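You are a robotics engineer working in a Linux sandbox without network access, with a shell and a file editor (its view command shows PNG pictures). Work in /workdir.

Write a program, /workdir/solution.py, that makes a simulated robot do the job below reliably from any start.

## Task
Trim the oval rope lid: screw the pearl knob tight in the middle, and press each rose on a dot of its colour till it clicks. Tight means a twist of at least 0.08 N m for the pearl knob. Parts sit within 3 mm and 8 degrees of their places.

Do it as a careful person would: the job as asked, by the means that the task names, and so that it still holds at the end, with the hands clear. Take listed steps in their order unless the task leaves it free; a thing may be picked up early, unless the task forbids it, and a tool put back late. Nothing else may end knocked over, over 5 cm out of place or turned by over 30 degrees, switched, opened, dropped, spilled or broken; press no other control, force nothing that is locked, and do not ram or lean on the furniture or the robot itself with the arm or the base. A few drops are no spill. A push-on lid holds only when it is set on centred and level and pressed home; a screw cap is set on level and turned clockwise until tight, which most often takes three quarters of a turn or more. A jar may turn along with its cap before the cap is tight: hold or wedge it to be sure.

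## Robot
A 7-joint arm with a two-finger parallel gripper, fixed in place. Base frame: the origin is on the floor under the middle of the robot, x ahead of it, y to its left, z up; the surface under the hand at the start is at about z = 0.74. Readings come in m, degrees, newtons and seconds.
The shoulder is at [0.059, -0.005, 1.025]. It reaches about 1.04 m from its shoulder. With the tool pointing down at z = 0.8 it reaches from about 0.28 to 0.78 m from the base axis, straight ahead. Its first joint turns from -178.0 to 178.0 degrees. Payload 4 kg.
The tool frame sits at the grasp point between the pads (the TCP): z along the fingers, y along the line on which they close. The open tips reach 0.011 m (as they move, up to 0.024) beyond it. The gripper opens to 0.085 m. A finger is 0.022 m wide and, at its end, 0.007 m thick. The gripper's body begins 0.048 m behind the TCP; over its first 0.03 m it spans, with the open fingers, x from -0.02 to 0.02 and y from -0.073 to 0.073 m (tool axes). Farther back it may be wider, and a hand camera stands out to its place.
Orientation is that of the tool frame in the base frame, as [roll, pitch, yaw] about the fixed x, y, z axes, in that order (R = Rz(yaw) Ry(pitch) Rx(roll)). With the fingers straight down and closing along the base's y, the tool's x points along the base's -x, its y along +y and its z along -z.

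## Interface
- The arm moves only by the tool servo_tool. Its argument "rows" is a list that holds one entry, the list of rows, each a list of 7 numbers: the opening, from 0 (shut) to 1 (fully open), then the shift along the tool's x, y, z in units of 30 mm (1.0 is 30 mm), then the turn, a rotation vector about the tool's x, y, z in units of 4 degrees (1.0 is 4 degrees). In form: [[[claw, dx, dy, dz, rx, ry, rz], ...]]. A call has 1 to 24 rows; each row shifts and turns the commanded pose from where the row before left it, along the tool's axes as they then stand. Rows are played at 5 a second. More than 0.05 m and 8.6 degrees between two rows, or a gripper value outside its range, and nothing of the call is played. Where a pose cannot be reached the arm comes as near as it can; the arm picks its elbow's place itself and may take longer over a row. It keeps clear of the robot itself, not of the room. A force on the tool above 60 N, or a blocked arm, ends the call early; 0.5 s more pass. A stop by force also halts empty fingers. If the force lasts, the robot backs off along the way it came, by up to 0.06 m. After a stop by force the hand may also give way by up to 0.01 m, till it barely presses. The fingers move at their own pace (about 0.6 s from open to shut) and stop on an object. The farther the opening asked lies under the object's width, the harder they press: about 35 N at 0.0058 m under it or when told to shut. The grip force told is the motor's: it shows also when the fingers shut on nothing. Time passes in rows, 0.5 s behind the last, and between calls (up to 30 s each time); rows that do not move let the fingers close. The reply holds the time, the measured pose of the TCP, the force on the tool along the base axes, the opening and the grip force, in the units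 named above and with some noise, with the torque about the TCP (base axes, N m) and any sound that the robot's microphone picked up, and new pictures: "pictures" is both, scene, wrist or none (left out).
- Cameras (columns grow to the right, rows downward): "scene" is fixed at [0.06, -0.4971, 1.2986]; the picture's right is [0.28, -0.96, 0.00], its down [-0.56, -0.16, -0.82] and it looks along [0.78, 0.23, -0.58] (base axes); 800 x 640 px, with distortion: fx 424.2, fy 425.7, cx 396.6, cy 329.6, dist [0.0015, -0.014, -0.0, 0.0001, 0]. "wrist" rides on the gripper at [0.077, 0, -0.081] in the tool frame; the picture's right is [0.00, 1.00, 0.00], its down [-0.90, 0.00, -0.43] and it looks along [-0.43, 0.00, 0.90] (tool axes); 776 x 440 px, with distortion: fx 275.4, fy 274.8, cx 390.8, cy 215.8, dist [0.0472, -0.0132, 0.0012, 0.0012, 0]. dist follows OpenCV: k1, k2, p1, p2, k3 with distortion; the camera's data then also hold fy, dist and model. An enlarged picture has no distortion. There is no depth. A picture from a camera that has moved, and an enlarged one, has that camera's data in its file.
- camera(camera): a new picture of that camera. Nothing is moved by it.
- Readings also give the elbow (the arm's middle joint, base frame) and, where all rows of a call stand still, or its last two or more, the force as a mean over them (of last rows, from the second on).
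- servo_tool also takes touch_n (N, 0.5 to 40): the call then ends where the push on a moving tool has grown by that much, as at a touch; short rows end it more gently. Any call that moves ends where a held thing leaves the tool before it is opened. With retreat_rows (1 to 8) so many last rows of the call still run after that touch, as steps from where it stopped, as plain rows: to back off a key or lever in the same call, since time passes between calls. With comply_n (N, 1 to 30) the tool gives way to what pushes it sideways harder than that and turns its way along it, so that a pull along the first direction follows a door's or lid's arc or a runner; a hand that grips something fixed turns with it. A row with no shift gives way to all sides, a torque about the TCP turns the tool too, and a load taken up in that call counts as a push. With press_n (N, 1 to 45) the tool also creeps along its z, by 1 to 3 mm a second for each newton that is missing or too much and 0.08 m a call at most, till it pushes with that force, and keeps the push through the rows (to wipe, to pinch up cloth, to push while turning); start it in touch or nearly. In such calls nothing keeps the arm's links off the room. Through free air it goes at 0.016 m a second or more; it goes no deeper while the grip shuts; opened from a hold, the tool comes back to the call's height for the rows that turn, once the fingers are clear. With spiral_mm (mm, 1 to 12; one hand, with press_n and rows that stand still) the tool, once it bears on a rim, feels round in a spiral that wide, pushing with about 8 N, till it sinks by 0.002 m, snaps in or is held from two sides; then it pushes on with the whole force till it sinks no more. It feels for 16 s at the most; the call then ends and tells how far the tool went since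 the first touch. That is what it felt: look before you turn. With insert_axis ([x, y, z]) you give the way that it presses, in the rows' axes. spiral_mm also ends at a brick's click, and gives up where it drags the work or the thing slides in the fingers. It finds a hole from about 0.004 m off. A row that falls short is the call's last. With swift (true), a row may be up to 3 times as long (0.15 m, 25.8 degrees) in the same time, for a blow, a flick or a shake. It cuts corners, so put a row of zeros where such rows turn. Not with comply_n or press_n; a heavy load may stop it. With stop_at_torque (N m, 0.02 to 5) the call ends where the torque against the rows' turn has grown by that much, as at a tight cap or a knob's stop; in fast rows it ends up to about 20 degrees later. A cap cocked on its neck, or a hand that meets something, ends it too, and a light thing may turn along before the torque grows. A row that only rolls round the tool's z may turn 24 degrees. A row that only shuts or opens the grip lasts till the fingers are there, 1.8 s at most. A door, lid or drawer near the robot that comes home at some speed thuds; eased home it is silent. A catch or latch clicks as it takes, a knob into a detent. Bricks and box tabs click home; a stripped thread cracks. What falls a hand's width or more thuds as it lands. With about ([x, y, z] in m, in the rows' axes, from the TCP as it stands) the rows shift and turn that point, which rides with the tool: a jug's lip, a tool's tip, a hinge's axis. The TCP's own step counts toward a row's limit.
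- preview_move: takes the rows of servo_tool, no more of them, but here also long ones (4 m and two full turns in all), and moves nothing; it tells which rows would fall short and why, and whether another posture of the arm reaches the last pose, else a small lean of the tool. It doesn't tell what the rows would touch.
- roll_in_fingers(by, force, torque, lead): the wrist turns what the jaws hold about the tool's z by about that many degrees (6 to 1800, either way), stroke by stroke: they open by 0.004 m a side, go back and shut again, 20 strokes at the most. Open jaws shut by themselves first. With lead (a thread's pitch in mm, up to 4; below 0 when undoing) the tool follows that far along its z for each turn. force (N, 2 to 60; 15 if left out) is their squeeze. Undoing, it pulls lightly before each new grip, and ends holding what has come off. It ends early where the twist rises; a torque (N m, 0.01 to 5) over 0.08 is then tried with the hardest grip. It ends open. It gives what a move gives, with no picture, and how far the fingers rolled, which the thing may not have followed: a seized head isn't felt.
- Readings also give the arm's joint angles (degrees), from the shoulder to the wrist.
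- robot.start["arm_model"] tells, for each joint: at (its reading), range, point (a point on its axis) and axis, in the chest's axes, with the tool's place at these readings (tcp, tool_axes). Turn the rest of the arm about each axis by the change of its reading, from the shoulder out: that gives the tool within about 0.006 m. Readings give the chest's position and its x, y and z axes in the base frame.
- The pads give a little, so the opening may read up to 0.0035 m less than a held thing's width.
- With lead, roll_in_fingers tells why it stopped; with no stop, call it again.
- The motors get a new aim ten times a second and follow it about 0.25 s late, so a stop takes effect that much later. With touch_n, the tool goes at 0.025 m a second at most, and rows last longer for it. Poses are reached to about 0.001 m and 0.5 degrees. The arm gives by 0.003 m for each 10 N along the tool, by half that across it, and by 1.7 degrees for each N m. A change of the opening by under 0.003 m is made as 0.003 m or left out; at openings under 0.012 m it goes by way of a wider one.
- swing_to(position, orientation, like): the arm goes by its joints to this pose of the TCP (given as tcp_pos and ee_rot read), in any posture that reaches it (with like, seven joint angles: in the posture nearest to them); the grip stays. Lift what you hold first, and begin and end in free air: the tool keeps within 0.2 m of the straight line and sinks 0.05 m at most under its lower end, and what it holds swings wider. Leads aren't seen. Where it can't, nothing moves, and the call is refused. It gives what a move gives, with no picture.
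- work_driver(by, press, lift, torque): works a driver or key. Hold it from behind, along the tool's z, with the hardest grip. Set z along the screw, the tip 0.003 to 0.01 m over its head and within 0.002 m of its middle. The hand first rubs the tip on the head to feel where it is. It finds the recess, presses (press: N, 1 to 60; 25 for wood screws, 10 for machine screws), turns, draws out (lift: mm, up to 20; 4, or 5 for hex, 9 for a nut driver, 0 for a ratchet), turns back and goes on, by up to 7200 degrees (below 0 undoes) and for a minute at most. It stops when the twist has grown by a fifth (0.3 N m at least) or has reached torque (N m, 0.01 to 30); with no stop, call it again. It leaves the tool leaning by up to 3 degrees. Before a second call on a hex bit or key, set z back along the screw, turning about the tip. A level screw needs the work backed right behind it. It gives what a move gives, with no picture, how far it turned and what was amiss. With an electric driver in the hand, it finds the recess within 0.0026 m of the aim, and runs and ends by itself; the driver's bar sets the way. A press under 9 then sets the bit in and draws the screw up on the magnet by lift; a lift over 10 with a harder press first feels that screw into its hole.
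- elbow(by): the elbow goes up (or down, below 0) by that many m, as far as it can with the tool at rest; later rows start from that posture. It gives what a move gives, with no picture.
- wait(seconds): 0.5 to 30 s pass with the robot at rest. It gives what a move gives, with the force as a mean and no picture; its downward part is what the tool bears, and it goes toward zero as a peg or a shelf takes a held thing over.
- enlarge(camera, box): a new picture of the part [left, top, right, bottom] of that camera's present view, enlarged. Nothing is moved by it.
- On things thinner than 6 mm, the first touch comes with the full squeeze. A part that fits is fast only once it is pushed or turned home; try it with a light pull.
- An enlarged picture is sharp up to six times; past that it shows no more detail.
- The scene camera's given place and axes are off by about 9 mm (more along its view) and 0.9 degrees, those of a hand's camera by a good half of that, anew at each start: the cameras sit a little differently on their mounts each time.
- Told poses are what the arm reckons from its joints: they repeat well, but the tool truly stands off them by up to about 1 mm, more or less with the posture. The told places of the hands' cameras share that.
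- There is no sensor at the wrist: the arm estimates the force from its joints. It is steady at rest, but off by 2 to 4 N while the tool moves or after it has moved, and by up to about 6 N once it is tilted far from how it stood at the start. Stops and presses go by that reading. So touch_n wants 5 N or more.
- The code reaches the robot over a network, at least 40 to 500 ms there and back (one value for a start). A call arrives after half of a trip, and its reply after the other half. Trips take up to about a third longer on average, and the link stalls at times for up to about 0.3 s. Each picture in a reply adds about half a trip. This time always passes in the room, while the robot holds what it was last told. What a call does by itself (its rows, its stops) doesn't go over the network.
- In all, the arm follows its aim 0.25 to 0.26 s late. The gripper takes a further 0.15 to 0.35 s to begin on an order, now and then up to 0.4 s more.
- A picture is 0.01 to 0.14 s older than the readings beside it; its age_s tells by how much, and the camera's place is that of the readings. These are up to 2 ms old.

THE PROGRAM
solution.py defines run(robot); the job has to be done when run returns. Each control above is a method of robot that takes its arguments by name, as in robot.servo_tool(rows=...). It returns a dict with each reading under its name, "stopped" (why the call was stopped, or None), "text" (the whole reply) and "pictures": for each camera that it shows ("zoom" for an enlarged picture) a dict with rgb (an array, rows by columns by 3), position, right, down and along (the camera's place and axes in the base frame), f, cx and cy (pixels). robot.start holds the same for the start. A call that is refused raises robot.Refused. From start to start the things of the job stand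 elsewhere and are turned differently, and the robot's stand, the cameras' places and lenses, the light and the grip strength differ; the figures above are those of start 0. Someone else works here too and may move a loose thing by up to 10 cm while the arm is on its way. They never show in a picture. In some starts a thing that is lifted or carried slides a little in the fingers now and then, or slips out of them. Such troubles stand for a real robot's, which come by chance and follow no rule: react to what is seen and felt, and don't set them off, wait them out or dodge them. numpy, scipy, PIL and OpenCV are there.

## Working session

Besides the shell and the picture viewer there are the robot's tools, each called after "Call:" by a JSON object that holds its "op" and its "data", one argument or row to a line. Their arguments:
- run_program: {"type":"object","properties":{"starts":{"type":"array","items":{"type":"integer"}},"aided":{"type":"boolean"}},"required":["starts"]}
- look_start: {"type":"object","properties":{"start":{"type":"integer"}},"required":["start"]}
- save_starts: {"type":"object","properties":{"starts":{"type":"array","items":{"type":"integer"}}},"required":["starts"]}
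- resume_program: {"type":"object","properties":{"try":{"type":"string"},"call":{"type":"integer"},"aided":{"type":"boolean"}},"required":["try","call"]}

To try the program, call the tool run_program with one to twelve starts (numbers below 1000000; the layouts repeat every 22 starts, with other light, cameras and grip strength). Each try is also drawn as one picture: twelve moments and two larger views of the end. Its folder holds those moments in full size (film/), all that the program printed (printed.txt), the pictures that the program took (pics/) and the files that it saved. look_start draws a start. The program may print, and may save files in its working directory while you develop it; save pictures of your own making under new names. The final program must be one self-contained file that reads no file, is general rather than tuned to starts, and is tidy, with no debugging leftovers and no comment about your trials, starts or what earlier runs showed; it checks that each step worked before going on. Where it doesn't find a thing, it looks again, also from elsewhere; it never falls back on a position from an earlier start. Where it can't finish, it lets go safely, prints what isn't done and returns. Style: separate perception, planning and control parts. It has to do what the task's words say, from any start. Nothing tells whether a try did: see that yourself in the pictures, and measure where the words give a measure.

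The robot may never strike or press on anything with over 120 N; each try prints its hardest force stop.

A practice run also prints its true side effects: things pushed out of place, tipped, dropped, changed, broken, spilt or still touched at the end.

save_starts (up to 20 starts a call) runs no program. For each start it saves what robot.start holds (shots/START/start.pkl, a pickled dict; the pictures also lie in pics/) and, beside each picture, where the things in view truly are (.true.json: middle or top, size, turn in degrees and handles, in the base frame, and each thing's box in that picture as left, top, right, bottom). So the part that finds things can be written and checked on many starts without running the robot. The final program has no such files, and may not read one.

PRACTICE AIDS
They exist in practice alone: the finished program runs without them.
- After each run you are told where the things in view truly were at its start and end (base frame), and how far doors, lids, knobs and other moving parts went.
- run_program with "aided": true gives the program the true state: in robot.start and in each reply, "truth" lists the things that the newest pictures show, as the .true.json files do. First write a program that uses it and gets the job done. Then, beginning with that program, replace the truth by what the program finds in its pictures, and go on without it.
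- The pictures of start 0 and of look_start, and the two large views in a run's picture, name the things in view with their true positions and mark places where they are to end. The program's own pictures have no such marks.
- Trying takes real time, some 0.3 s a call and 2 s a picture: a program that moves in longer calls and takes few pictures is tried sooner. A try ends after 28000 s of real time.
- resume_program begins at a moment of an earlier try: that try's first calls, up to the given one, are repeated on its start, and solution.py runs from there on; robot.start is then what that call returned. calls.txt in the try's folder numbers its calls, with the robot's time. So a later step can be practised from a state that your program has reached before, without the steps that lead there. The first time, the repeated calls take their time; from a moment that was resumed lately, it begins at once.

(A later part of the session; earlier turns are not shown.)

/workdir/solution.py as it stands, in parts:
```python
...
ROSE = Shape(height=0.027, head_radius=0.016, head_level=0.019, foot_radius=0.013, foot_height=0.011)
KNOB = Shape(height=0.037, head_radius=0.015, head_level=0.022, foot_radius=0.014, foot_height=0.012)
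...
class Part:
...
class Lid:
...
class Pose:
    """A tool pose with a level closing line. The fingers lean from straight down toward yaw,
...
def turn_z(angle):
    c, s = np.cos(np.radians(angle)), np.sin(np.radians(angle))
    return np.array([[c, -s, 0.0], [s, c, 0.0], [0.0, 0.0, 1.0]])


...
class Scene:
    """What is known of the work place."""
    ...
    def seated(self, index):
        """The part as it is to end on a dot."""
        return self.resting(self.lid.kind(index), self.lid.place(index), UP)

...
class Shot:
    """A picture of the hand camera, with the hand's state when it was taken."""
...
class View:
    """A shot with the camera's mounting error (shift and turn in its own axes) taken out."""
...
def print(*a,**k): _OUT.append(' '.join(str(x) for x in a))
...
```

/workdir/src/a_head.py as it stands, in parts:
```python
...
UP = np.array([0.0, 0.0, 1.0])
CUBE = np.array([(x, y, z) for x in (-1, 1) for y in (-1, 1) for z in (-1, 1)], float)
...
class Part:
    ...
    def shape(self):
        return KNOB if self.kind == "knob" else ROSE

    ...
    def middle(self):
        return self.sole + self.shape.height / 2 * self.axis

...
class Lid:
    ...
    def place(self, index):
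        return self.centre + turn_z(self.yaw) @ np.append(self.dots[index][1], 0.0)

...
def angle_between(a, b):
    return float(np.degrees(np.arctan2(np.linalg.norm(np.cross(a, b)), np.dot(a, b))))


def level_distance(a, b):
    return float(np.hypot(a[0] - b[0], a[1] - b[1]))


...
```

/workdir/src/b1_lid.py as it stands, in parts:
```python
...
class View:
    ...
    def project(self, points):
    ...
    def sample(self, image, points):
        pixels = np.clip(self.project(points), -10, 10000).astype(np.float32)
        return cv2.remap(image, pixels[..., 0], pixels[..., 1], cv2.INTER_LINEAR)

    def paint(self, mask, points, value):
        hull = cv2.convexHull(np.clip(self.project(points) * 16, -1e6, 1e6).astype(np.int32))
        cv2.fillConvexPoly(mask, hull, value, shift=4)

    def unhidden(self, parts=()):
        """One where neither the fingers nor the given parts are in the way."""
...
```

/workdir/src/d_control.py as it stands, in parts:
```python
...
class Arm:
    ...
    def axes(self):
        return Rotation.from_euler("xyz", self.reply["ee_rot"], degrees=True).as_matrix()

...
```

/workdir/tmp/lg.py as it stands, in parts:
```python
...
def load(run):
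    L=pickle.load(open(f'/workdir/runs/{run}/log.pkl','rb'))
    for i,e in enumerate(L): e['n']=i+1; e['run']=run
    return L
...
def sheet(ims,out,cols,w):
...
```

View /workdir/tmp/m.png

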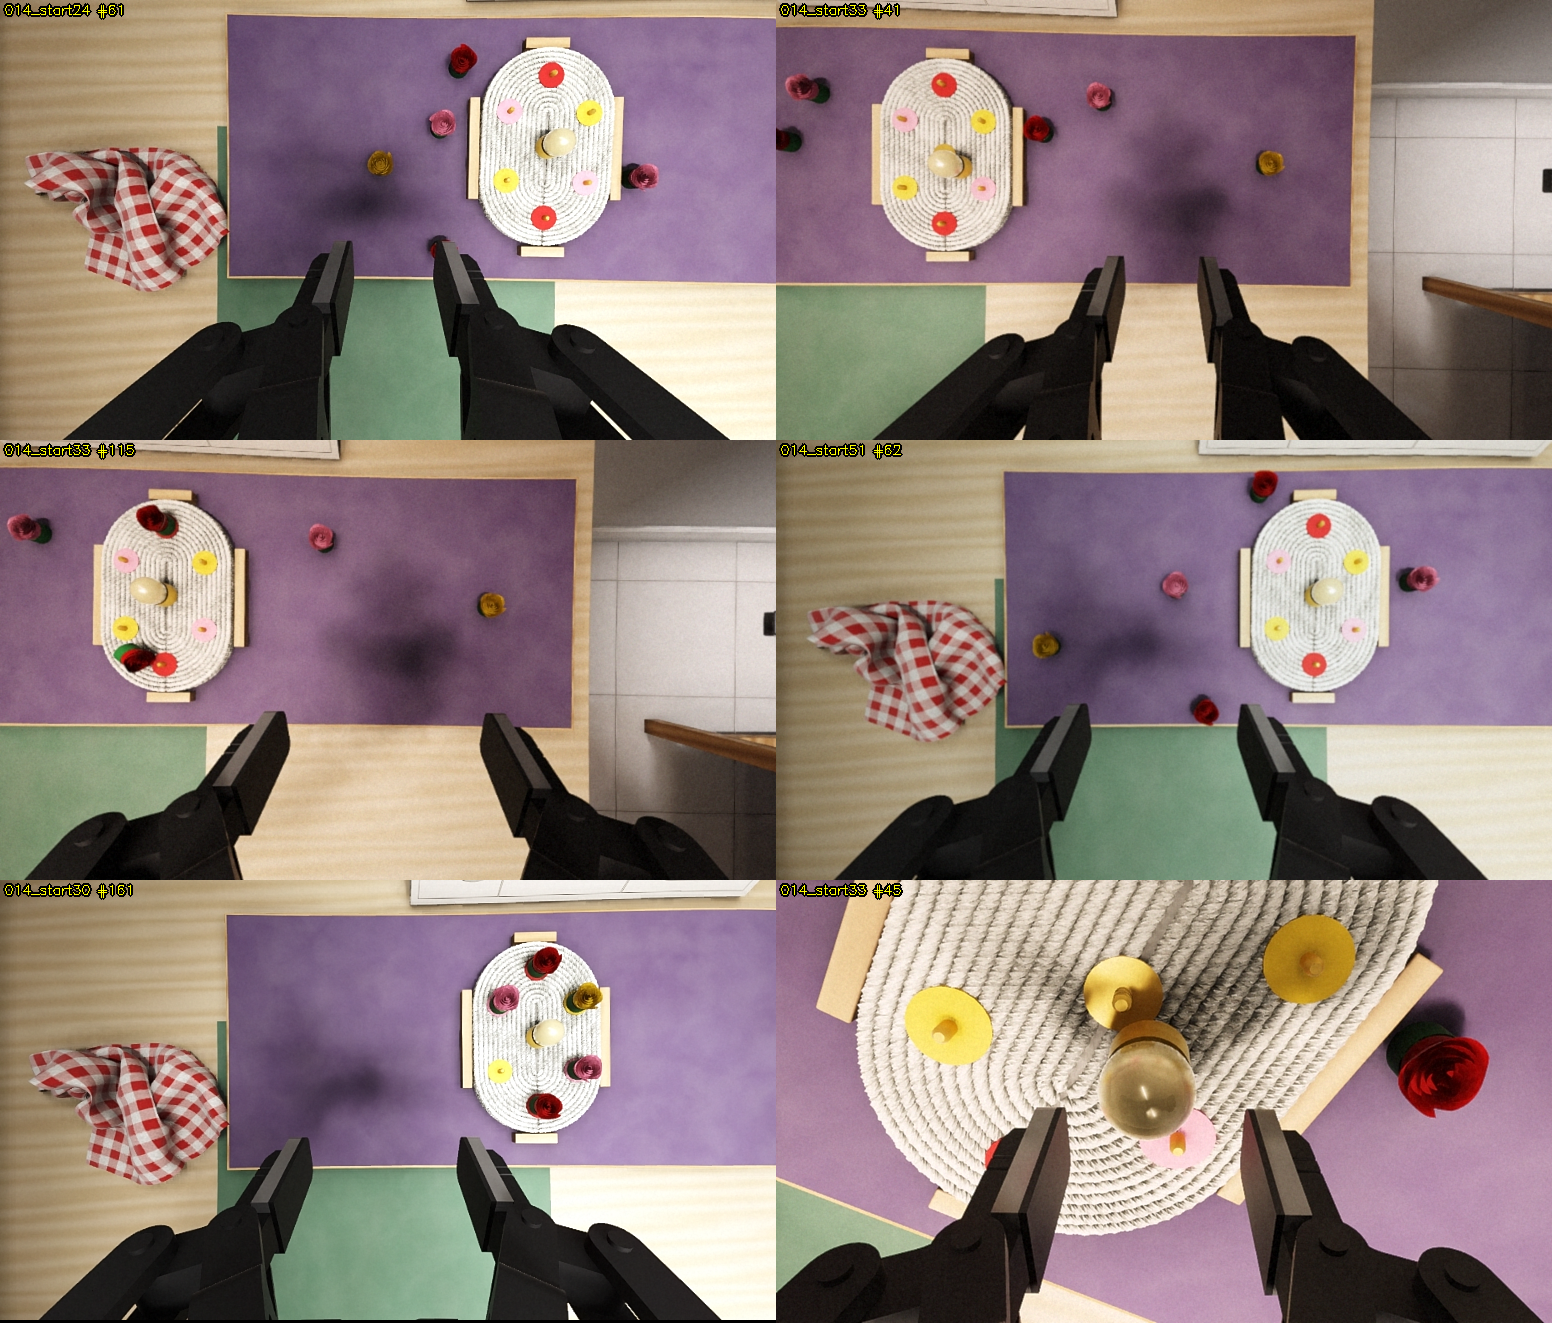

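```bash
cd /workdir; cat > tmp/ds.py <<'E'
import sys; sys.path.insert(0,'/workdir'); sys.path.insert(0,'/workdir/tmp')
import glob,lg,numpy as np,cv2
from solution import *
from builtins import print
def scene_of(e):
    s=e['scene']; sc=Scene(Lid(*s['lid']),*s['board'])
    sc.loose=[Part(*p) for p in s['loose']]; sc.fitted={i:sc.seated(i) for i in s['fitted']}
    return sc
def view_of(e,mount=None):
    pic={**e['pic'],'rgb':lg.rgb(e)}
    return View(Shot(pic,Pose(*e['tool']),e['opening']),e['mount'] if mount is None else mount)
def truth(e,bias=(0,-0.001,0)):
    out=[]
    for t in e['pic'].get('truth') or []:
        if t['name'] not in ('press rose','pearl knob'): continue
        sh=KNOB if t['name']=='pearl knob' else ROSE
        tilt=np.radians(t['tilt']); ax=turn_z(t['yaw'])@np.array([0,-np.sin(tilt),np.cos(tilt)])
        c=np.array(t['centre'])+bias
        out.append(Part('knob' if sh is KNOB else 'rose',c+(sh.head_level-sh.height/2)*ax,ax))
    return out
def entries(run):
    L=lg.load(run); P=[e for e in L if 'pic' in e]
    first=[e for e in P if 'scene' in e][0]
    for e in P:
        if 'scene' not in e: e['scene']=first['scene']; e['mount']=first['mount']
    return P
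def runs(*pats): return [r[len('/workdir/runs/'):] for p in pats for r in sorted(glob.glob('/workdir/runs/'+p))]
E
python3 - <<'E'
import sys; sys.path.insert(0,'/workdir/tmp')
from ds import *
e=entries('014_start33')[-1]
for t in e['pic']['truth']: print(t)
E
grep -h "held off" runs/01[234]_*/trace.txt | tr -d '[]' | awk '{d=sqrt($3*$3+($4+1)*($4+1)+$5*$5); if(d>2.2||$7>1) print}'
```

```text
{'name': 'press rose', 'centre': [0.772, -0.14, 0.785], 'size': [0.032, 0.032, 0.027], 'yaw': 113.0, 'tilt': 0, 'foot_top_z': [0.771, 0.798]}
{'name': 'press rose', 'centre': [0.763, -0.322, 0.768], 'size': [0.032, 0.032, 0.027], 'yaw': 63.0, 'tilt': 0, 'foot_top_z': [0.755, 0.782]}
{'name': 'press rose', 'centre': [0.721, 0.18, 0.768], 'size': [0.032, 0.032, 0.027], 'yaw': -173.0, 'tilt': 0, 'foot_top_z': [0.755, 0.782]}
{'name': 'press rose', 'centre': [0.615, -0.118, 0.785], 'size': [0.032, 0.032, 0.027], 'yaw': 154.0, 'tilt': 80, 'foot_top_z': [0.761, 0.809]}
{'name': 'press rose', 'centre': [0.765, 0.02, 0.768], 'size': [0.032, 0.032, 0.027], 'yaw': -2.0, 'tilt': 0, 'foot_top_z': [0.755, 0.782]}
{'name': 'press rose', 'centre': [0.685, -0.529, 0.768], 'size': [0.032, 0.032, 0.027], 'yaw': 76.0, 'tilt': 0, 'foot_top_z': [0.755, 0.782]}
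{'name': 'pearl knob', 'centre': [0.69, -0.14, 0.79], 'size': [0.03, 0.029, 0.037], 'yaw': -53.0, 'tilt': 0, 'foot_top_z': [0.771, 0.808]}
{'name': 'purple work board', 'centre': [0.69, -0.2, 0.753], 'size': [0.88, 0.32, 0.026], 'yaw': -90.0, 'tilt': 0, 'foot_top_z': [0.74, 0.766]}
{'name': 'oval rope lid', 'centre': [0.69, -0.14, 0.767], 'size': [0.23, 0.15, 0.025], 'yaw': 0.0, 'tilt': 0, 'foot_top_z': [0.755, 0.78]}
   held off  0.3 -0.2  1.2 tilt 6
   held off -0.1 -1.   2.3 tilt 1
   held off -0.8 -1.9  1.9 tilt 2
```

```bash
cd /workdir; cat > tmp/col.py <<'E'
import sys; sys.path.insert(0,'/workdir/tmp')
from ds import *
import pickle
rng=np.random.default_rng(0)
def ring(p,level,r,n=24):
    side=np.cross(p.axis,UP if abs(p.axis[2])<0.9 else [1.,0,0]); side/=np.linalg.norm(side)
    a=np.linspace(0,2*np.pi,n,endpoint=False)[:,None]
    return p.sole+level*p.axis+r*(np.cos(a)*side+np.sin(a)*np.cross(p.axis,side))
def bodies(p,g):
    if p.kind=='knob':
        head=np.vstack([ring(p,0.022+(0.015+g)*np.sin(t),(0.015+g)*np.cos(t)) for t in np.linspace(-1.4,1.4,9)])
        foot=np.vstack([ring(p,-g,0.014+g),ring(p,0.011+g,0.014+g)])
    else:
        head=np.vstack([ring(p,0.011-g,0.012+g),ring(p,0.023,0.0155+g),ring(p,0.026+g,0.011+g)])
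        foot=np.vstack([ring(p,-g,0.013+g),ring(p,0.010+g,0.013+g)])
    return head,foot
def M(v,pts):
    m=np.zeros(v.rgb.shape[:2],np.uint8); v.paint(m,pts,1); return m>0
data=[]
for run in runs('012*','013*','014*'):
    P=entries(run); known=[]
    for e in P:
        if 'bring_onto' in e['tag'] or ('line_up' in e['tag'] and e['name']=='camera'): continue
        v=view_of(e); sc=scene_of(e); T=truth(e); free=cv2.erode(v.unhidden(),np.ones((9,9)))>0
        rgb=cv2.GaussianBlur(v.rgb,(0,0),2.0 if e['name']=='enlarge' else 0.5)
        allm=np.zeros(free.shape,bool); cls={}
        for p in T+sc.loose+list(sc.fitted.values()):
            for b in bodies(p,0.002): allm|=M(v,b)
        for p in T:
            if (p.head-v.pos)@v.axes[:,2]<0.05: continue
            near=[q for q in sc.loose+list(sc.fitted.values()) if level_distance(q.head,p.head)<0.006]
            if not near or (p.kind=='rose' and p.stance!='upright'): continue
            h,f=[M(v,b) for b in bodies(p,-0.0015)]; H,F=[M(v,b) for b in bodies(p,0.001)]
            k=near[0].kind
            cls.setdefault('pearl' if k=='knob' else k,[]).append(h&~F if k=='knob' else h)
            cls.setdefault('brass' if k=='knob' else 'green',[]).append(f&~H)
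        cls={k:np.any(m,axis=0) for k,m in cls.items()}
        z=sc.lid.centre[2]; R=turn_z(sc.lid.yaw); sq=np.array([[1,1,0],[1,-1,0],[-1,1,0],[-1,-1,0]])
        jig=M(v,sc.lid.centre+(CUBE*[0.131,0.092,0.012]-[0,0,0.006])@R.T)
        def grid(x0,x1,y0,y1,zz,c):
            g=np.stack(np.meshgrid(np.arange(x0,x1,0.02),np.arange(y0,y1,0.02)),-1).reshape(-1,2); m=np.zeros(free.shape,np.uint8)
            for x,y in g:
                q=np.array([c[0]+x+0.01,c[1]+y+0.01,zz]); d=(q-v.pos)@v.axes
                if d[2]>0.04 and abs(d[0]/d[2])<1.5 and abs(d[1]/d[2])<1: v.paint(m,q+sq*0.01,1)
            return m>0
        cls['board']=grid(-0.15,0.14,-0.43,0.42,z-0.016,sc.board_centre)&~allm&~jig
        dots=np.any([M(v,sc.lid.place(i)+CUBE*[0.017,0.017,0.009]) for i in range(7)],axis=0)
        cls['rope']=M(v,sc.lid.centre+(sq*[0.07,0.06,0])@R.T)&~allm&~dots
        cls['wood']=np.any([M(v,sc.lid.centre+(sq*[0.05,0.003,0]+[0,s*0.083,-0.005])@R.T) for s in (-1,1)],axis=0)&~allm
        cls['table']=grid(-0.26,-0.19,-0.42,-0.15,0.74,sc.board_centre)&~allm
        cls['mat']=grid(-0.26,-0.19,0.15,0.4,0.74,sc.board_centre)&~allm
        d={}
        for k,m in cls.items():
            px=rgb[m&free]
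            if len(px)>20: d[k]=px[rng.choice(len(px),min(len(px),300),replace=False)]
        data.append((run,e['n'],e['name'],d))
pickle.dump(data,open('tmp/col.pkl','wb'))
E
time python3 tmp/col.py; python3 - <<'E'
import pickle,numpy as np
D=pickle.load(open('/workdir/tmp/col.pkl','rb'))
def ch(p): l=np.log(p+8.); return np.stack([l[:,0]-l[:,1],l[:,2]-l[:,1]],1)
for run in sorted({d[0] for d in D}):
    b=np.array([np.median(ch(d[3]['board']),0) for d in D if d[0]==run and 'board' in d[3] and d[2]=='camera'])
    z=np.array([np.median(ch(d[3]['board']),0) for d in D if d[0]==run and 'board' in d[3] and d[2]=='enlarge'])
    r=np.array([np.median(ch(d[3]['rope']),0) for d in D if d[0]==run and 'rope' in d[3] and d[2]=='camera'])
    print(run,'board',b.mean(0).round(2),b.std(0).round(3),'zoom',z.mean(0).round(2),z.std(0).round(3),'rope',r.mean(0).round(2),'diff',(b.mean(0)-r.mean(0)).round(2))
E
```

```text
012_start0 board [0.15 0.32] [0.007 0.01 ] zoom [0.15 0.28] [0.03 0.03] rope [-0.02 -0.  ] diff [0.18 0.32]
012_start1 board [0.26 0.2 ] [0.003 0.004] zoom [0.19 0.15] [0.027 0.017] rope [ 0.03 -0.11] diff [0.22 0.31]
013_start10 board [0.19 0.2 ] [0.009 0.007] zoom [0.19 0.2 ] [0.028 0.027] rope [ 0.01 -0.03] diff [0.18 0.23]
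013_start11 board [0.18 0.27] [0.004 0.007] zoom [0.15 0.21] [0.02  0.029] rope [-0.   -0.04] diff [0.19 0.31]
013_start2 board [0.27 0.23] [0.006 0.008] zoom [0.22 0.21] [0.027 0.032] rope [ 0.03 -0.06] diff [0.24 0.29]
013_start3 board [0.23 0.24] [0.004 0.007] zoom [0.2  0.19] [0.018 0.018] rope [ 0.03 -0.08] diff [0.2  0.32]
013_start4 board [0.33 0.19] [0.007 0.008] zoom [0.31 0.18] [0.012 0.016] rope [ 0.11 -0.11] diff [0.22 0.29]
013_start5 board [0.22 0.24] [0.004 0.005] zoom [0.16 0.19] [0.038 0.033] rope [ 0.01 -0.04] diff [0.21 0.29]
013_start6 board [0.21 0.17] [0.003 0.004] zoom [0.2  0.16] [0.014 0.018] rope [ 0.02 -0.08] diff [0.19 0.25]
013_start7 board [0.26 0.18] [0.005 0.005] zoom [0.2  0.13] [0.035 0.027] rope [ 0.05 -0.11] diff [0.22 0.3 ]
013_start8 board [0.26 0.24] [0.006 0.006] zoom [0.22 0.21] [0.018 0.032] rope [ 0.05 -0.05] diff [0.21 0.29]
013_start9 board [0.21 0.25] [0.005 0.005] zoom [0.2  0.23] [0.016 0.015] rope [ 0.01 -0.04] diff [0.21 0.3 ]
014_start24 board [0.23 0.28] [0.005 0.006] zoom [0.18 0.22] [0.026 0.032] rope [ 0.01 -0.04] diff [0.22 0.31]
014_start27 board [0.2  0.35] [0.005 0.009] zoom [0.18 0.27] [0.034 0.049] rope [ 0.02 -0.01] diff [0.18 0.36]
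014_start30 board [0.2  0.27] [0.003 0.005] zoom [0.17 0.23] [0.026 0.028] rope [ 0.   -0.03] diff [0.2 0.3]
014_start33 board [0.31 0.23] [0.005 0.004] zoom [0.25 0.18] [0.027 0.02 ] rope [ 0.06 -0.08] diff [0.24 0.31]
014_start45 board [0.21 0.28] [0.003 0.005] zoom [0.17 0.22] [0.018 0.028] rope [ 0.01 -0.04] diff [0.2  0.32]
014_start48 board [0.26 0.24] [0.005 0.005] zoom [0.24 0.21] [0.006 0.005] rope [ 0.04 -0.11] diff [0.22 0.35]
014_start51 board [0.19 0.26] [0.002 0.004] zoom [0.15 0.21] [0.021 0.026] rope [-0.   -0.03] diff [0.19 0.29]
014_start54 board [0.2  0.26] [0.004 0.007] zoom [0.19 0.24] [0.016 0.026] rope [ 0.01 -0.05] diff [0.19 0.31]
real	0m15.924s
user	0m15.948s
sys	0m0.264s
```

```bash
cd /workdir; cat > tmp/sc.py <<'E'
import pickle,numpy as np,cv2
D=pickle.load(open('/workdir/tmp/col.pkl','rb'))
C={'board':(200,0,130),'rope':(160,160,160),'wood':(80,140,190),'table':(120,180,220),'mat':(150,200,100),'red':(0,0,255),'pink':(200,120,255),'yellow':(0,230,230),'green':(0,120,0),'brass':(0,120,255),'pearl':(255,200,0)}
ims=[]
for name in ('camera','enlarge'):
    im=np.full((900,900,3),255,np.uint8); pts=[];cols=[]; S={}
    for run in sorted({d[0] for d in D}):
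        b=np.median(np.vstack([d[3]['board'] for d in D if d[0]==run and 'board' in d[3] and d[2]=='camera'])+0.,0)
        gain=np.array([1.25,1,1.3])/(b/b[1])
        for d in D:
            if d[0]!=run or d[2]!=name: continue
            for k,p in d[3].items():
                q=p*gain+6; c=q/q.sum(1,keepdims=True); S.setdefault(k,[]).append(np.c_[c[:,0]-c[:,1],c[:,2]-c[:,1],q.mean(1)])
    for k,l in S.items():
        a=np.vstack(l); print(name,k,len(a),*[np.percentile(a[:,i],[3,25,50,75,97]).round(2 if i<2 else 0) for i in range(3)])
        a=a[np.random.choice(len(a),4000)]; pts.append(a[:,:2]); cols+= [C[k]]*4000
    pts=np.vstack(pts); o=np.random.permutation(len(pts))
    for i in o: cv2.circle(im,(int(300+pts[i,0]*900),int(250-pts[i,1]*1300)),1,cols[i],-1)
    for t in np.arange(-.3,.7,.1): cv2.line(im,(int(300+t*900),0),(int(300+t*900),900),(0,0,0) if abs(t)<.01 else (220,220,220)); cv2.line(im,(0,int(250+t*1300)),(900,int(250+t*1300)),(0,0,0) if abs(t)<.01 else (220,220,220))
    ims.append(im)
cv2.imwrite('/workdir/tmp/m.png',np.hstack(ims))
E
python3 tmp/sc.py
```

```text
camera red 46742 [0.08 0.52 0.65 0.71 0.78] [-0.04 -0.01 -0.    0.01  0.07] [ 14.  25.  36.  49. 128.]
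camera green 37972 [-0.23 -0.16 -0.09  0.01  0.09] [-0.22 -0.16 -0.11  0.    0.07] [15. 21. 28. 40. 89.]
camera pink 47363 [0.1  0.22 0.27 0.31 0.4 ] [0.01 0.04 0.05 0.06 0.08] [ 31.  60.  87. 113. 159.]
camera yellow 39049 [0.07 0.13 0.16 0.19 0.23] [-0.36 -0.33 -0.3  -0.25 -0.02] [ 28.  52.  70.  92. 144.]
camera pearl 30885 [-0.01  0.01  0.02  0.04  0.11] [-0.13 -0.09 -0.07 -0.05 -0.  ] [ 56. 155. 194. 215. 251.]
camera brass 21962 [0.01 0.06 0.11 0.17 0.21] [-0.25 -0.22 -0.19 -0.15 -0.04] [ 42.  73. 114. 147. 216.]
camera board 50100 [0.05 0.06 0.07 0.07 0.08] [0.06 0.07 0.08 0.09 0.1 ] [ 73. 106. 124. 141. 175.]
camera rope 49995 [-0.02 -0.01  0.    0.01  0.01] [-0.05 -0.03 -0.02 -0.01  0.01] [ 97. 178. 208. 227. 259.]
camera wood 49800 [0.   0.02 0.02 0.03 0.06] [-0.1  -0.08 -0.07 -0.05 -0.02] [157. 192. 206. 221. 249.]
camera table 34409 [-0.01  0.01  0.01  0.02  0.03] [-0.07 -0.05 -0.04 -0.03 -0.  ] [182. 203. 217. 230. 254.]
camera mat 44251 [-0.1  -0.08 -0.07 -0.06 -0.05] [-0.1  -0.08 -0.08 -0.07 -0.05] [ 92. 116. 132. 147. 179.]
enlarge pearl 15300 [-0.01  0.01  0.03  0.05  0.11] [-0.13 -0.09 -0.07 -0.05 -0.01] [ 38. 134. 180. 210. 254.]
enlarge brass 15300 [0.   0.04 0.1  0.16 0.18] [-0.25 -0.21 -0.18 -0.15 -0.04] [ 31.  49. 114. 176. 235.]
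enlarge board 50400 [0.03 0.05 0.06 0.07 0.09] [0.04 0.06 0.07 0.08 0.11] [ 47.  99. 150. 179. 216.]
enlarge green 21014 [-0.21 -0.14 -0.09 -0.01  0.11] [-0.19 -0.13 -0.1  -0.03  0.06] [20. 26. 31. 40. 87.]
enlarge yellow 16832 [0.07 0.16 0.19 0.21 0.26] [-0.35 -0.31 -0.28 -0.25 -0.08] [ 20.  32.  47.  68. 140.]
enlarge table 7039 [-0.02 -0.01  0.01  0.01  0.02] [-0.05 -0.02 -0.01  0.    0.01] [212. 232. 241. 247. 263.]
enlarge red 13800 [0.16 0.54 0.62 0.68 0.75] [-0.02 -0.01 -0.    0.    0.06] [13. 19. 26. 38. 80.]
enlarge rope 14551 [-0.02 -0.01 -0.    0.    0.01] [-0.04 -0.02 -0.01 -0.    0.02] [169. 219. 235. 247. 259.]
enlarge wood 22428 [-0.02  0.    0.01  0.03  0.08] [-0.12 -0.07 -0.04 -0.02  0.  ] [113. 204. 231. 243. 259.]
enlarge mat 6825 [-0.09 -0.06 -0.05 -0.05 -0.03] [-0.09 -0.06 -0.05 -0.05 -0.03] [123. 153. 175. 195. 215.]
enlarge pink 16682 [0.09 0.26 0.31 0.34 0.42] [0.03 0.04 0.05 0.06 0.1 ] [ 27.  49.  71. 102. 170.]
```

View /workdir/tmp/m.png

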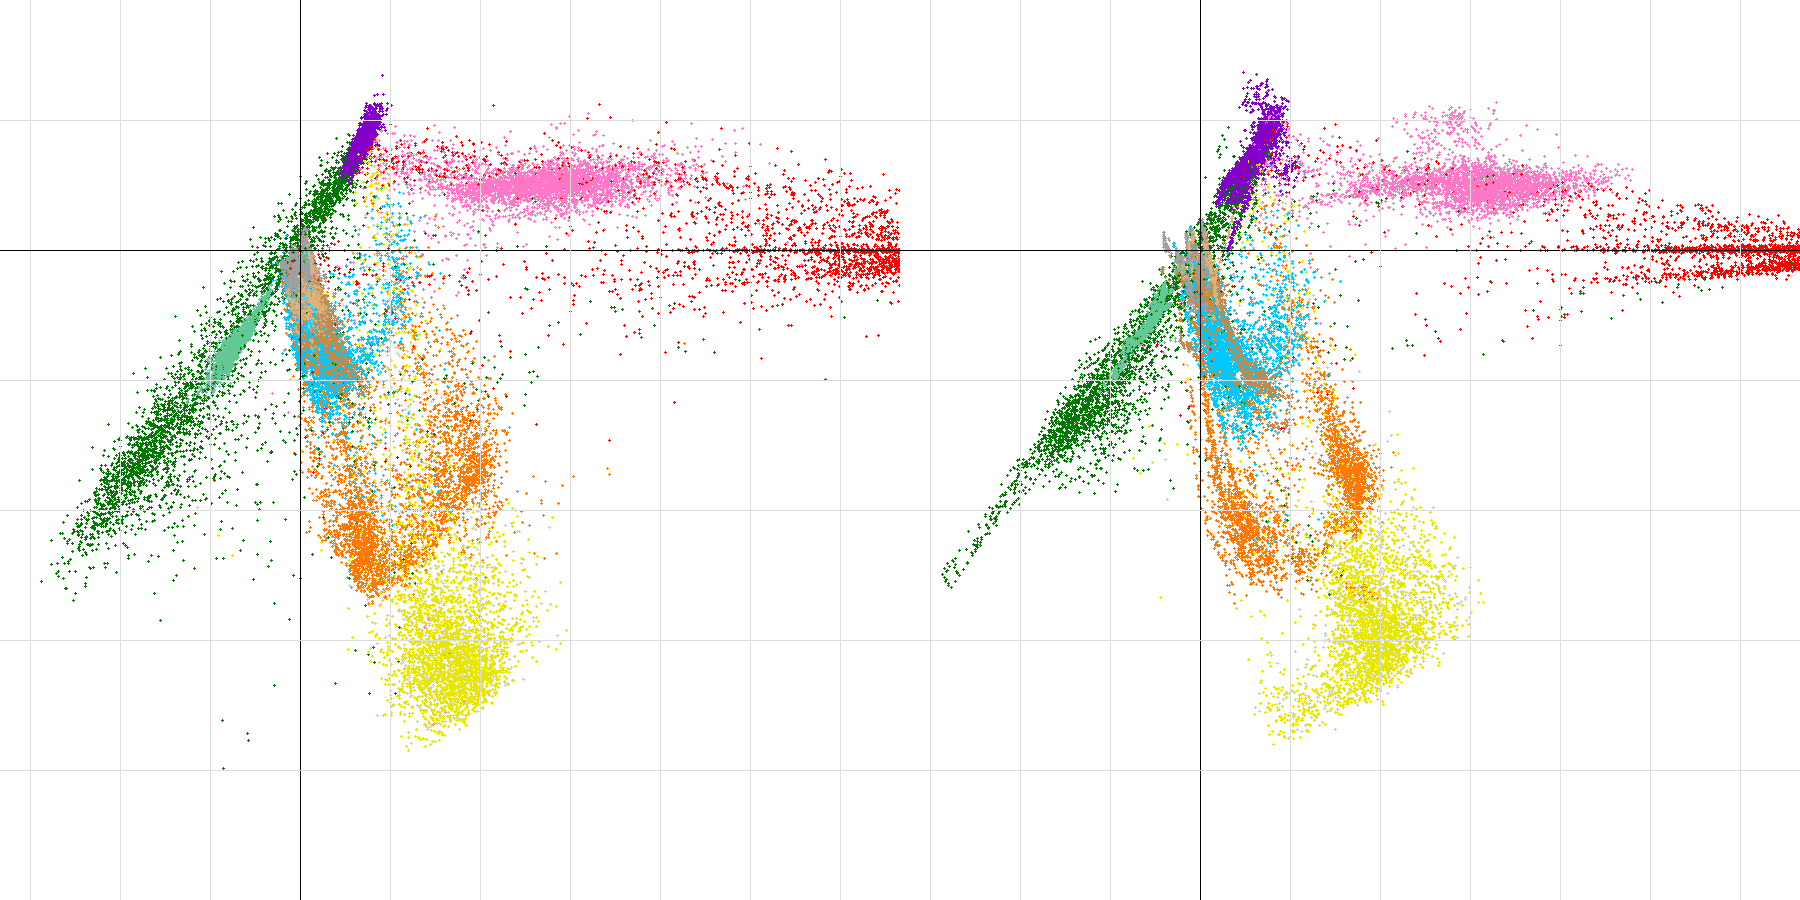

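```bash
cd /workdir; python3 - <<'E'
import sys; sys.path.insert(0,'/workdir/tmp')
from ds import *
P=entries('013_start2'); e=P[3]; v=view_of(e); sc=scene_of(e)
ims=[]
for z,e in ((-0.005,P[0]),(0,P[0])):
    v=view_of(e)
    r,c=np.indices((900,660)); pts=sc.lid.centre+np.dstack([(450-r)/3000,(330-c)/3000,np.full(r.shape,z)])@turn_z(sc.lid.yaw).T
    im=v.sample(v.rgb,pts).copy()
    for k in range(-150,151,10):
        for y in range(0,900,6): im[y,np.clip(330+3*k,0,659)]=(0,0,255) if k%50 else (255,0,0)
        im[np.clip(450+3*k,0,899),::6]=(0,0,255) if k%50 else (255,0,0)
    ims.append(im)
# side views of roses
P=entries('013_start3'); e=[e for e in P if e['n']==17][0]; v=view_of(e)
best=[]
for run in runs('012*','013*','014*'):
    for e in entries(run):
        if e['name']!='enlarge' or 'line_up' not in e['tag']: continue
        v=view_of(e)
        for p in truth(e):
            if p.kind!='rose' or p.stance!='upright': continue
            px=v.project(p.middle); d=v.pos-p.middle
            if (px>70).all() and (px<v.size-70).all() and v.sample(v.unhidden(),p.middle[None,None])[0,0]>0.9: best.append((angle_between(d,UP),run,e,p))
best.sort(key=lambda t:-t[0]); T=[]
for a,run,e,p in best[:6]:
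    v=view_of(e); d=v.pos-p.middle; d/=np.linalg.norm(d); s=np.cross(UP,d); s/=np.linalg.norm(s); u=np.cross(d,s)
    r,c=np.indices((300,300)); im=v.sample(v.rgb,p.middle+((c-150)/6000)[...,None]*s+((150-r)/6000)[...,None]*u).copy()
    im=(255*(im/255.)**0.6).astype(np.uint8)
    for lv,rr in ((0,.013),(.010,.013),(.023,.0155)):
        for t in np.linspace(0,6.28,60):
            q=p.sole+lv*UP+rr*np.array([np.cos(t),np.sin(t),0]); ray=q-v.pos; q=v.pos+ray*((p.middle-v.pos)@d)/(ray@d)-p.middle
            cv2.circle(im,(int(150+6000*q@s),int(150-6000*q@u)),0,(0,255,255))
    cv2.putText(im,f'{a:.0f}',(5,15),0,.5,(255,255,0)); T.append(im)
cv2.imwrite('tmp/m.png',np.hstack(ims+[np.vstack(T[:3]),np.vstack(T[3:])])[...,::-1])
E
```

```text
(no output)
```

View /workdir/tmp/m.png

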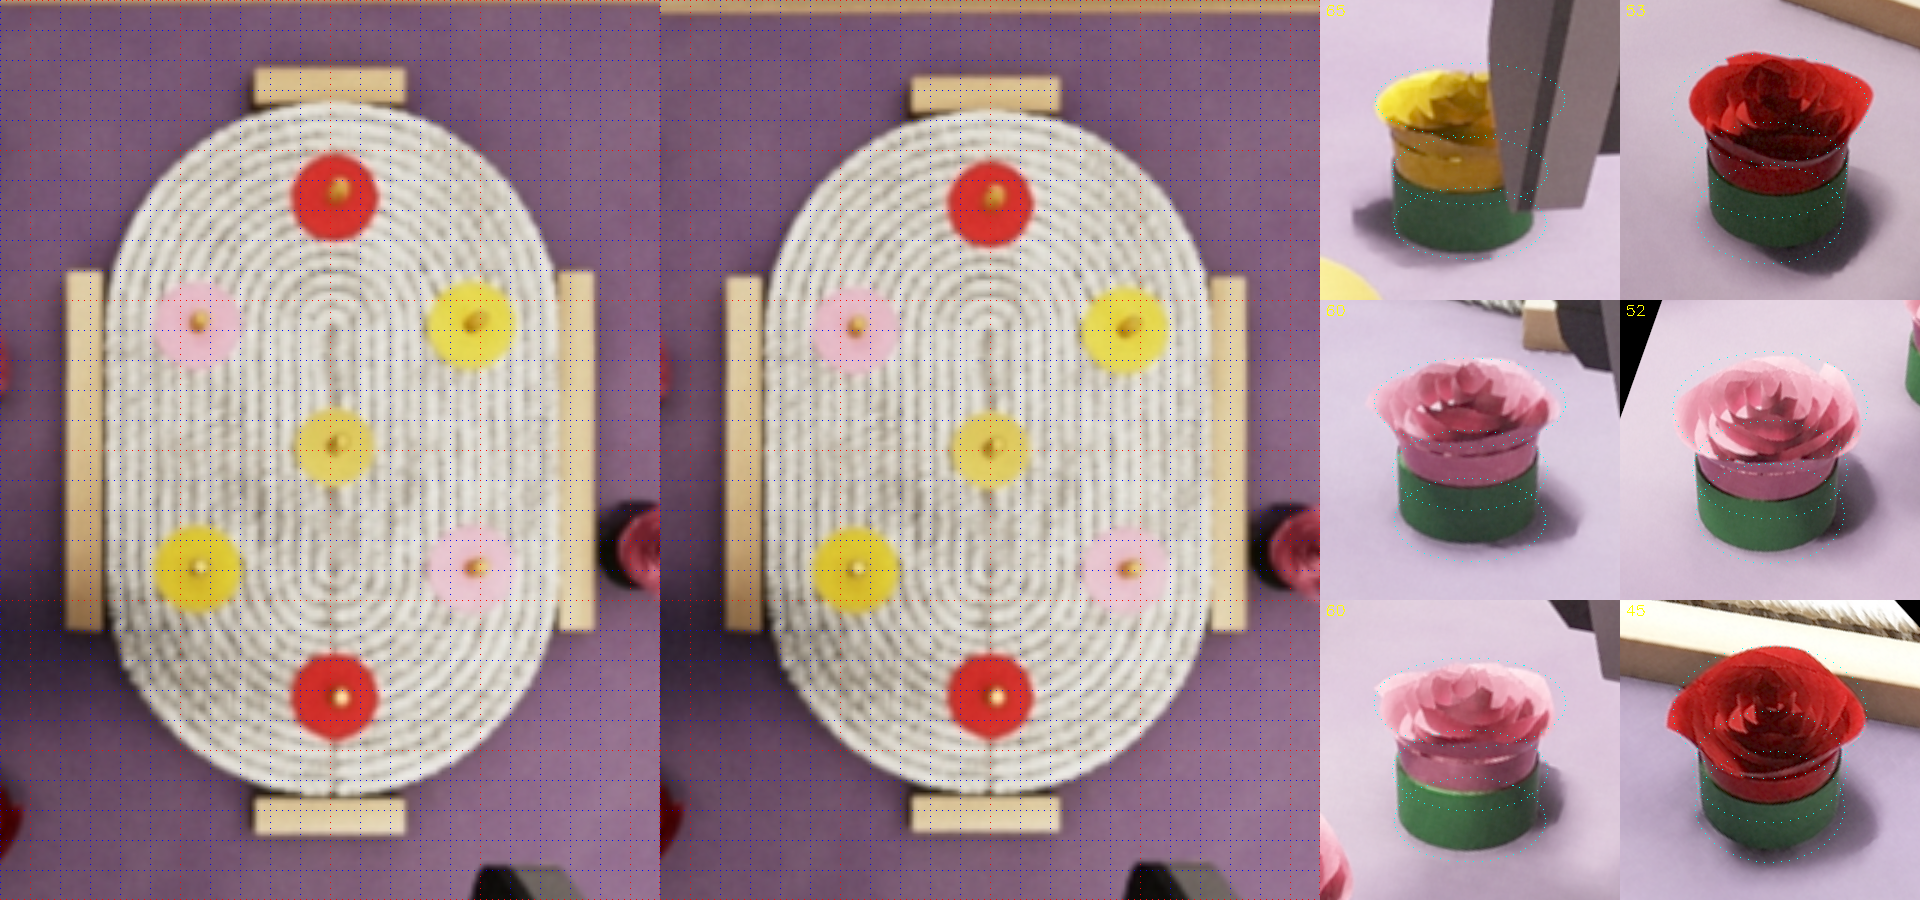

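Call:
{"op": "save_starts", "data": {
  "starts": [220,221,222,223,224,225,226,227,228,229,230,231,242,243,244,245,246,247,248,249]
}}

```text
shots/220: start.pkl, pics/000_scene.true.json, pics/000_wrist.true.json
shots/221: start.pkl, pics/000_scene.true.json, pics/000_wrist.true.json
shots/222: start.pkl, pics/000_scene.true.json, pics/000_wrist.true.json
shots/223: start.pkl, pics/000_scene.true.json, pics/000_wrist.true.json
shots/224: start.pkl, pics/000_scene.true.json, pics/000_wrist.true.json
shots/225: start.pkl, pics/000_scene.true.json, pics/000_wrist.true.json
shots/226: start.pkl, pics/000_scene.true.json, pics/000_wrist.true.json
shots/227: start.pkl, pics/000_scene.true.json, pics/000_wrist.true.json
shots/228: start.pkl, pics/000_scene.true.json, pics/000_wrist.true.json
shots/229: start.pkl, pics/000_scene.true.json, pics/000_wrist.true.json
shots/230: start.pkl, pics/000_scene.true.json, pics/000_wrist.true.json
shots/231: start.pkl, pics/000_scene.true.json, pics/000_wrist.true.json
shots/242: start.pkl, pics/000_scene.true.json, pics/000_wrist.true.json
shots/243: start.pkl, pics/000_scene.true.json, pics/000_wrist.true.json
shots/244: start.pkl, pics/000_scene.true.json, pics/000_wrist.true.json
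shots/245: start.pkl, pics/000_scene.true.json, pics/000_wrist.true.json
shots/246: start.pkl, pics/000_scene.true.json, pics/000_wrist.true.json
shots/247: start.pkl, pics/000_scene.true.json, pics/000_wrist.true.json
shots/248: start.pkl, pics/000_scene.true.json, pics/000_wrist.true.json
shots/249: start.pkl, pics/000_scene.true.json, pics/000_wrist.true.json
```

Call:
{"op": "save_starts", "data": {
  "starts": [440,441,442,443,444,445,446,447,448,449,450,451,462,463,464,465,466,467,468,469]
}}

```text
shots/440: start.pkl, pics/000_scene.true.json, pics/000_wrist.true.json
shots/441: start.pkl, pics/000_scene.true.json, pics/000_wrist.true.json
shots/442: start.pkl, pics/000_scene.true.json, pics/000_wrist.true.json
shots/443: start.pkl, pics/000_scene.true.json, pics/000_wrist.true.json
shots/444: start.pkl, pics/000_scene.true.json, pics/000_wrist.true.json
shots/445: start.pkl, pics/000_scene.true.json, pics/000_wrist.true.json
shots/446: start.pkl, pics/000_scene.true.json, pics/000_wrist.true.json
shots/447: start.pkl, pics/000_scene.true.json, pics/000_wrist.true.json
shots/448: start.pkl, pics/000_scene.true.json, pics/000_wrist.true.json
shots/449: start.pkl, pics/000_scene.true.json, pics/000_wrist.true.json
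shots/450: start.pkl, pics/000_scene.true.json, pics/000_wrist.true.json
shots/451: start.pkl, pics/000_scene.true.json, pics/000_wrist.true.json
shots/462: start.pkl, pics/000_scene.true.json, pics/000_wrist.true.json
shots/463: start.pkl, pics/000_scene.true.json, pics/000_wrist.true.json
shots/464: start.pkl, pics/000_scene.true.json, pics/000_wrist.true.json
shots/465: start.pkl, pics/000_scene.true.json, pics/000_wrist.true.json
shots/466: start.pkl, pics/000_scene.true.json, pics/000_wrist.true.json
shots/467: start.pkl, pics/000_scene.true.json, pics/000_wrist.true.json
shots/468: start.pkl, pics/000_scene.true.json, pics/000_wrist.true.json
shots/469: start.pkl, pics/000_scene.true.json, pics/000_wrist.true.json
```

```bash
cd /workdir; python3 - <<'E'
import sys; sys.path.insert(0,'/workdir/tmp')
import lg,glob,pickle,numpy as np
ims=[];S=[]
for f in sorted(glob.glob('shots/???/start.pkl')):
    d=pickle.load(open(f,'rb')); p=d['pictures']['wrist']; im=p['rgb']
    c=(im+8.)/(im+8.).sum(-1,keepdims=True); m=(np.minimum(c[...,0],c[...,2])-c[...,1]>0.015)&(im.mean(-1)>50)
    b=np.median(im[m],0); S.append([*(np.log(b/b[1])[[0,2]]),b.mean(),p['f']])
    ims.append((im[:300,130:650],f.split('/')[1]))
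S=np.array(S); print(S.min(0).round(2),S.max(0).round(2),(S[:,0]-S[:,1]).min(),(S[:,0]-S[:,1]).max())
lg.sheet(ims,'tmp/m.png',8,230)
E
```

```text
[1.400e-01 1.600e-01 7.867e+01 2.754e+02] [  0.34   0.38 182.33 275.4 ] -0.18392283816092847 0.1498122782286601
```

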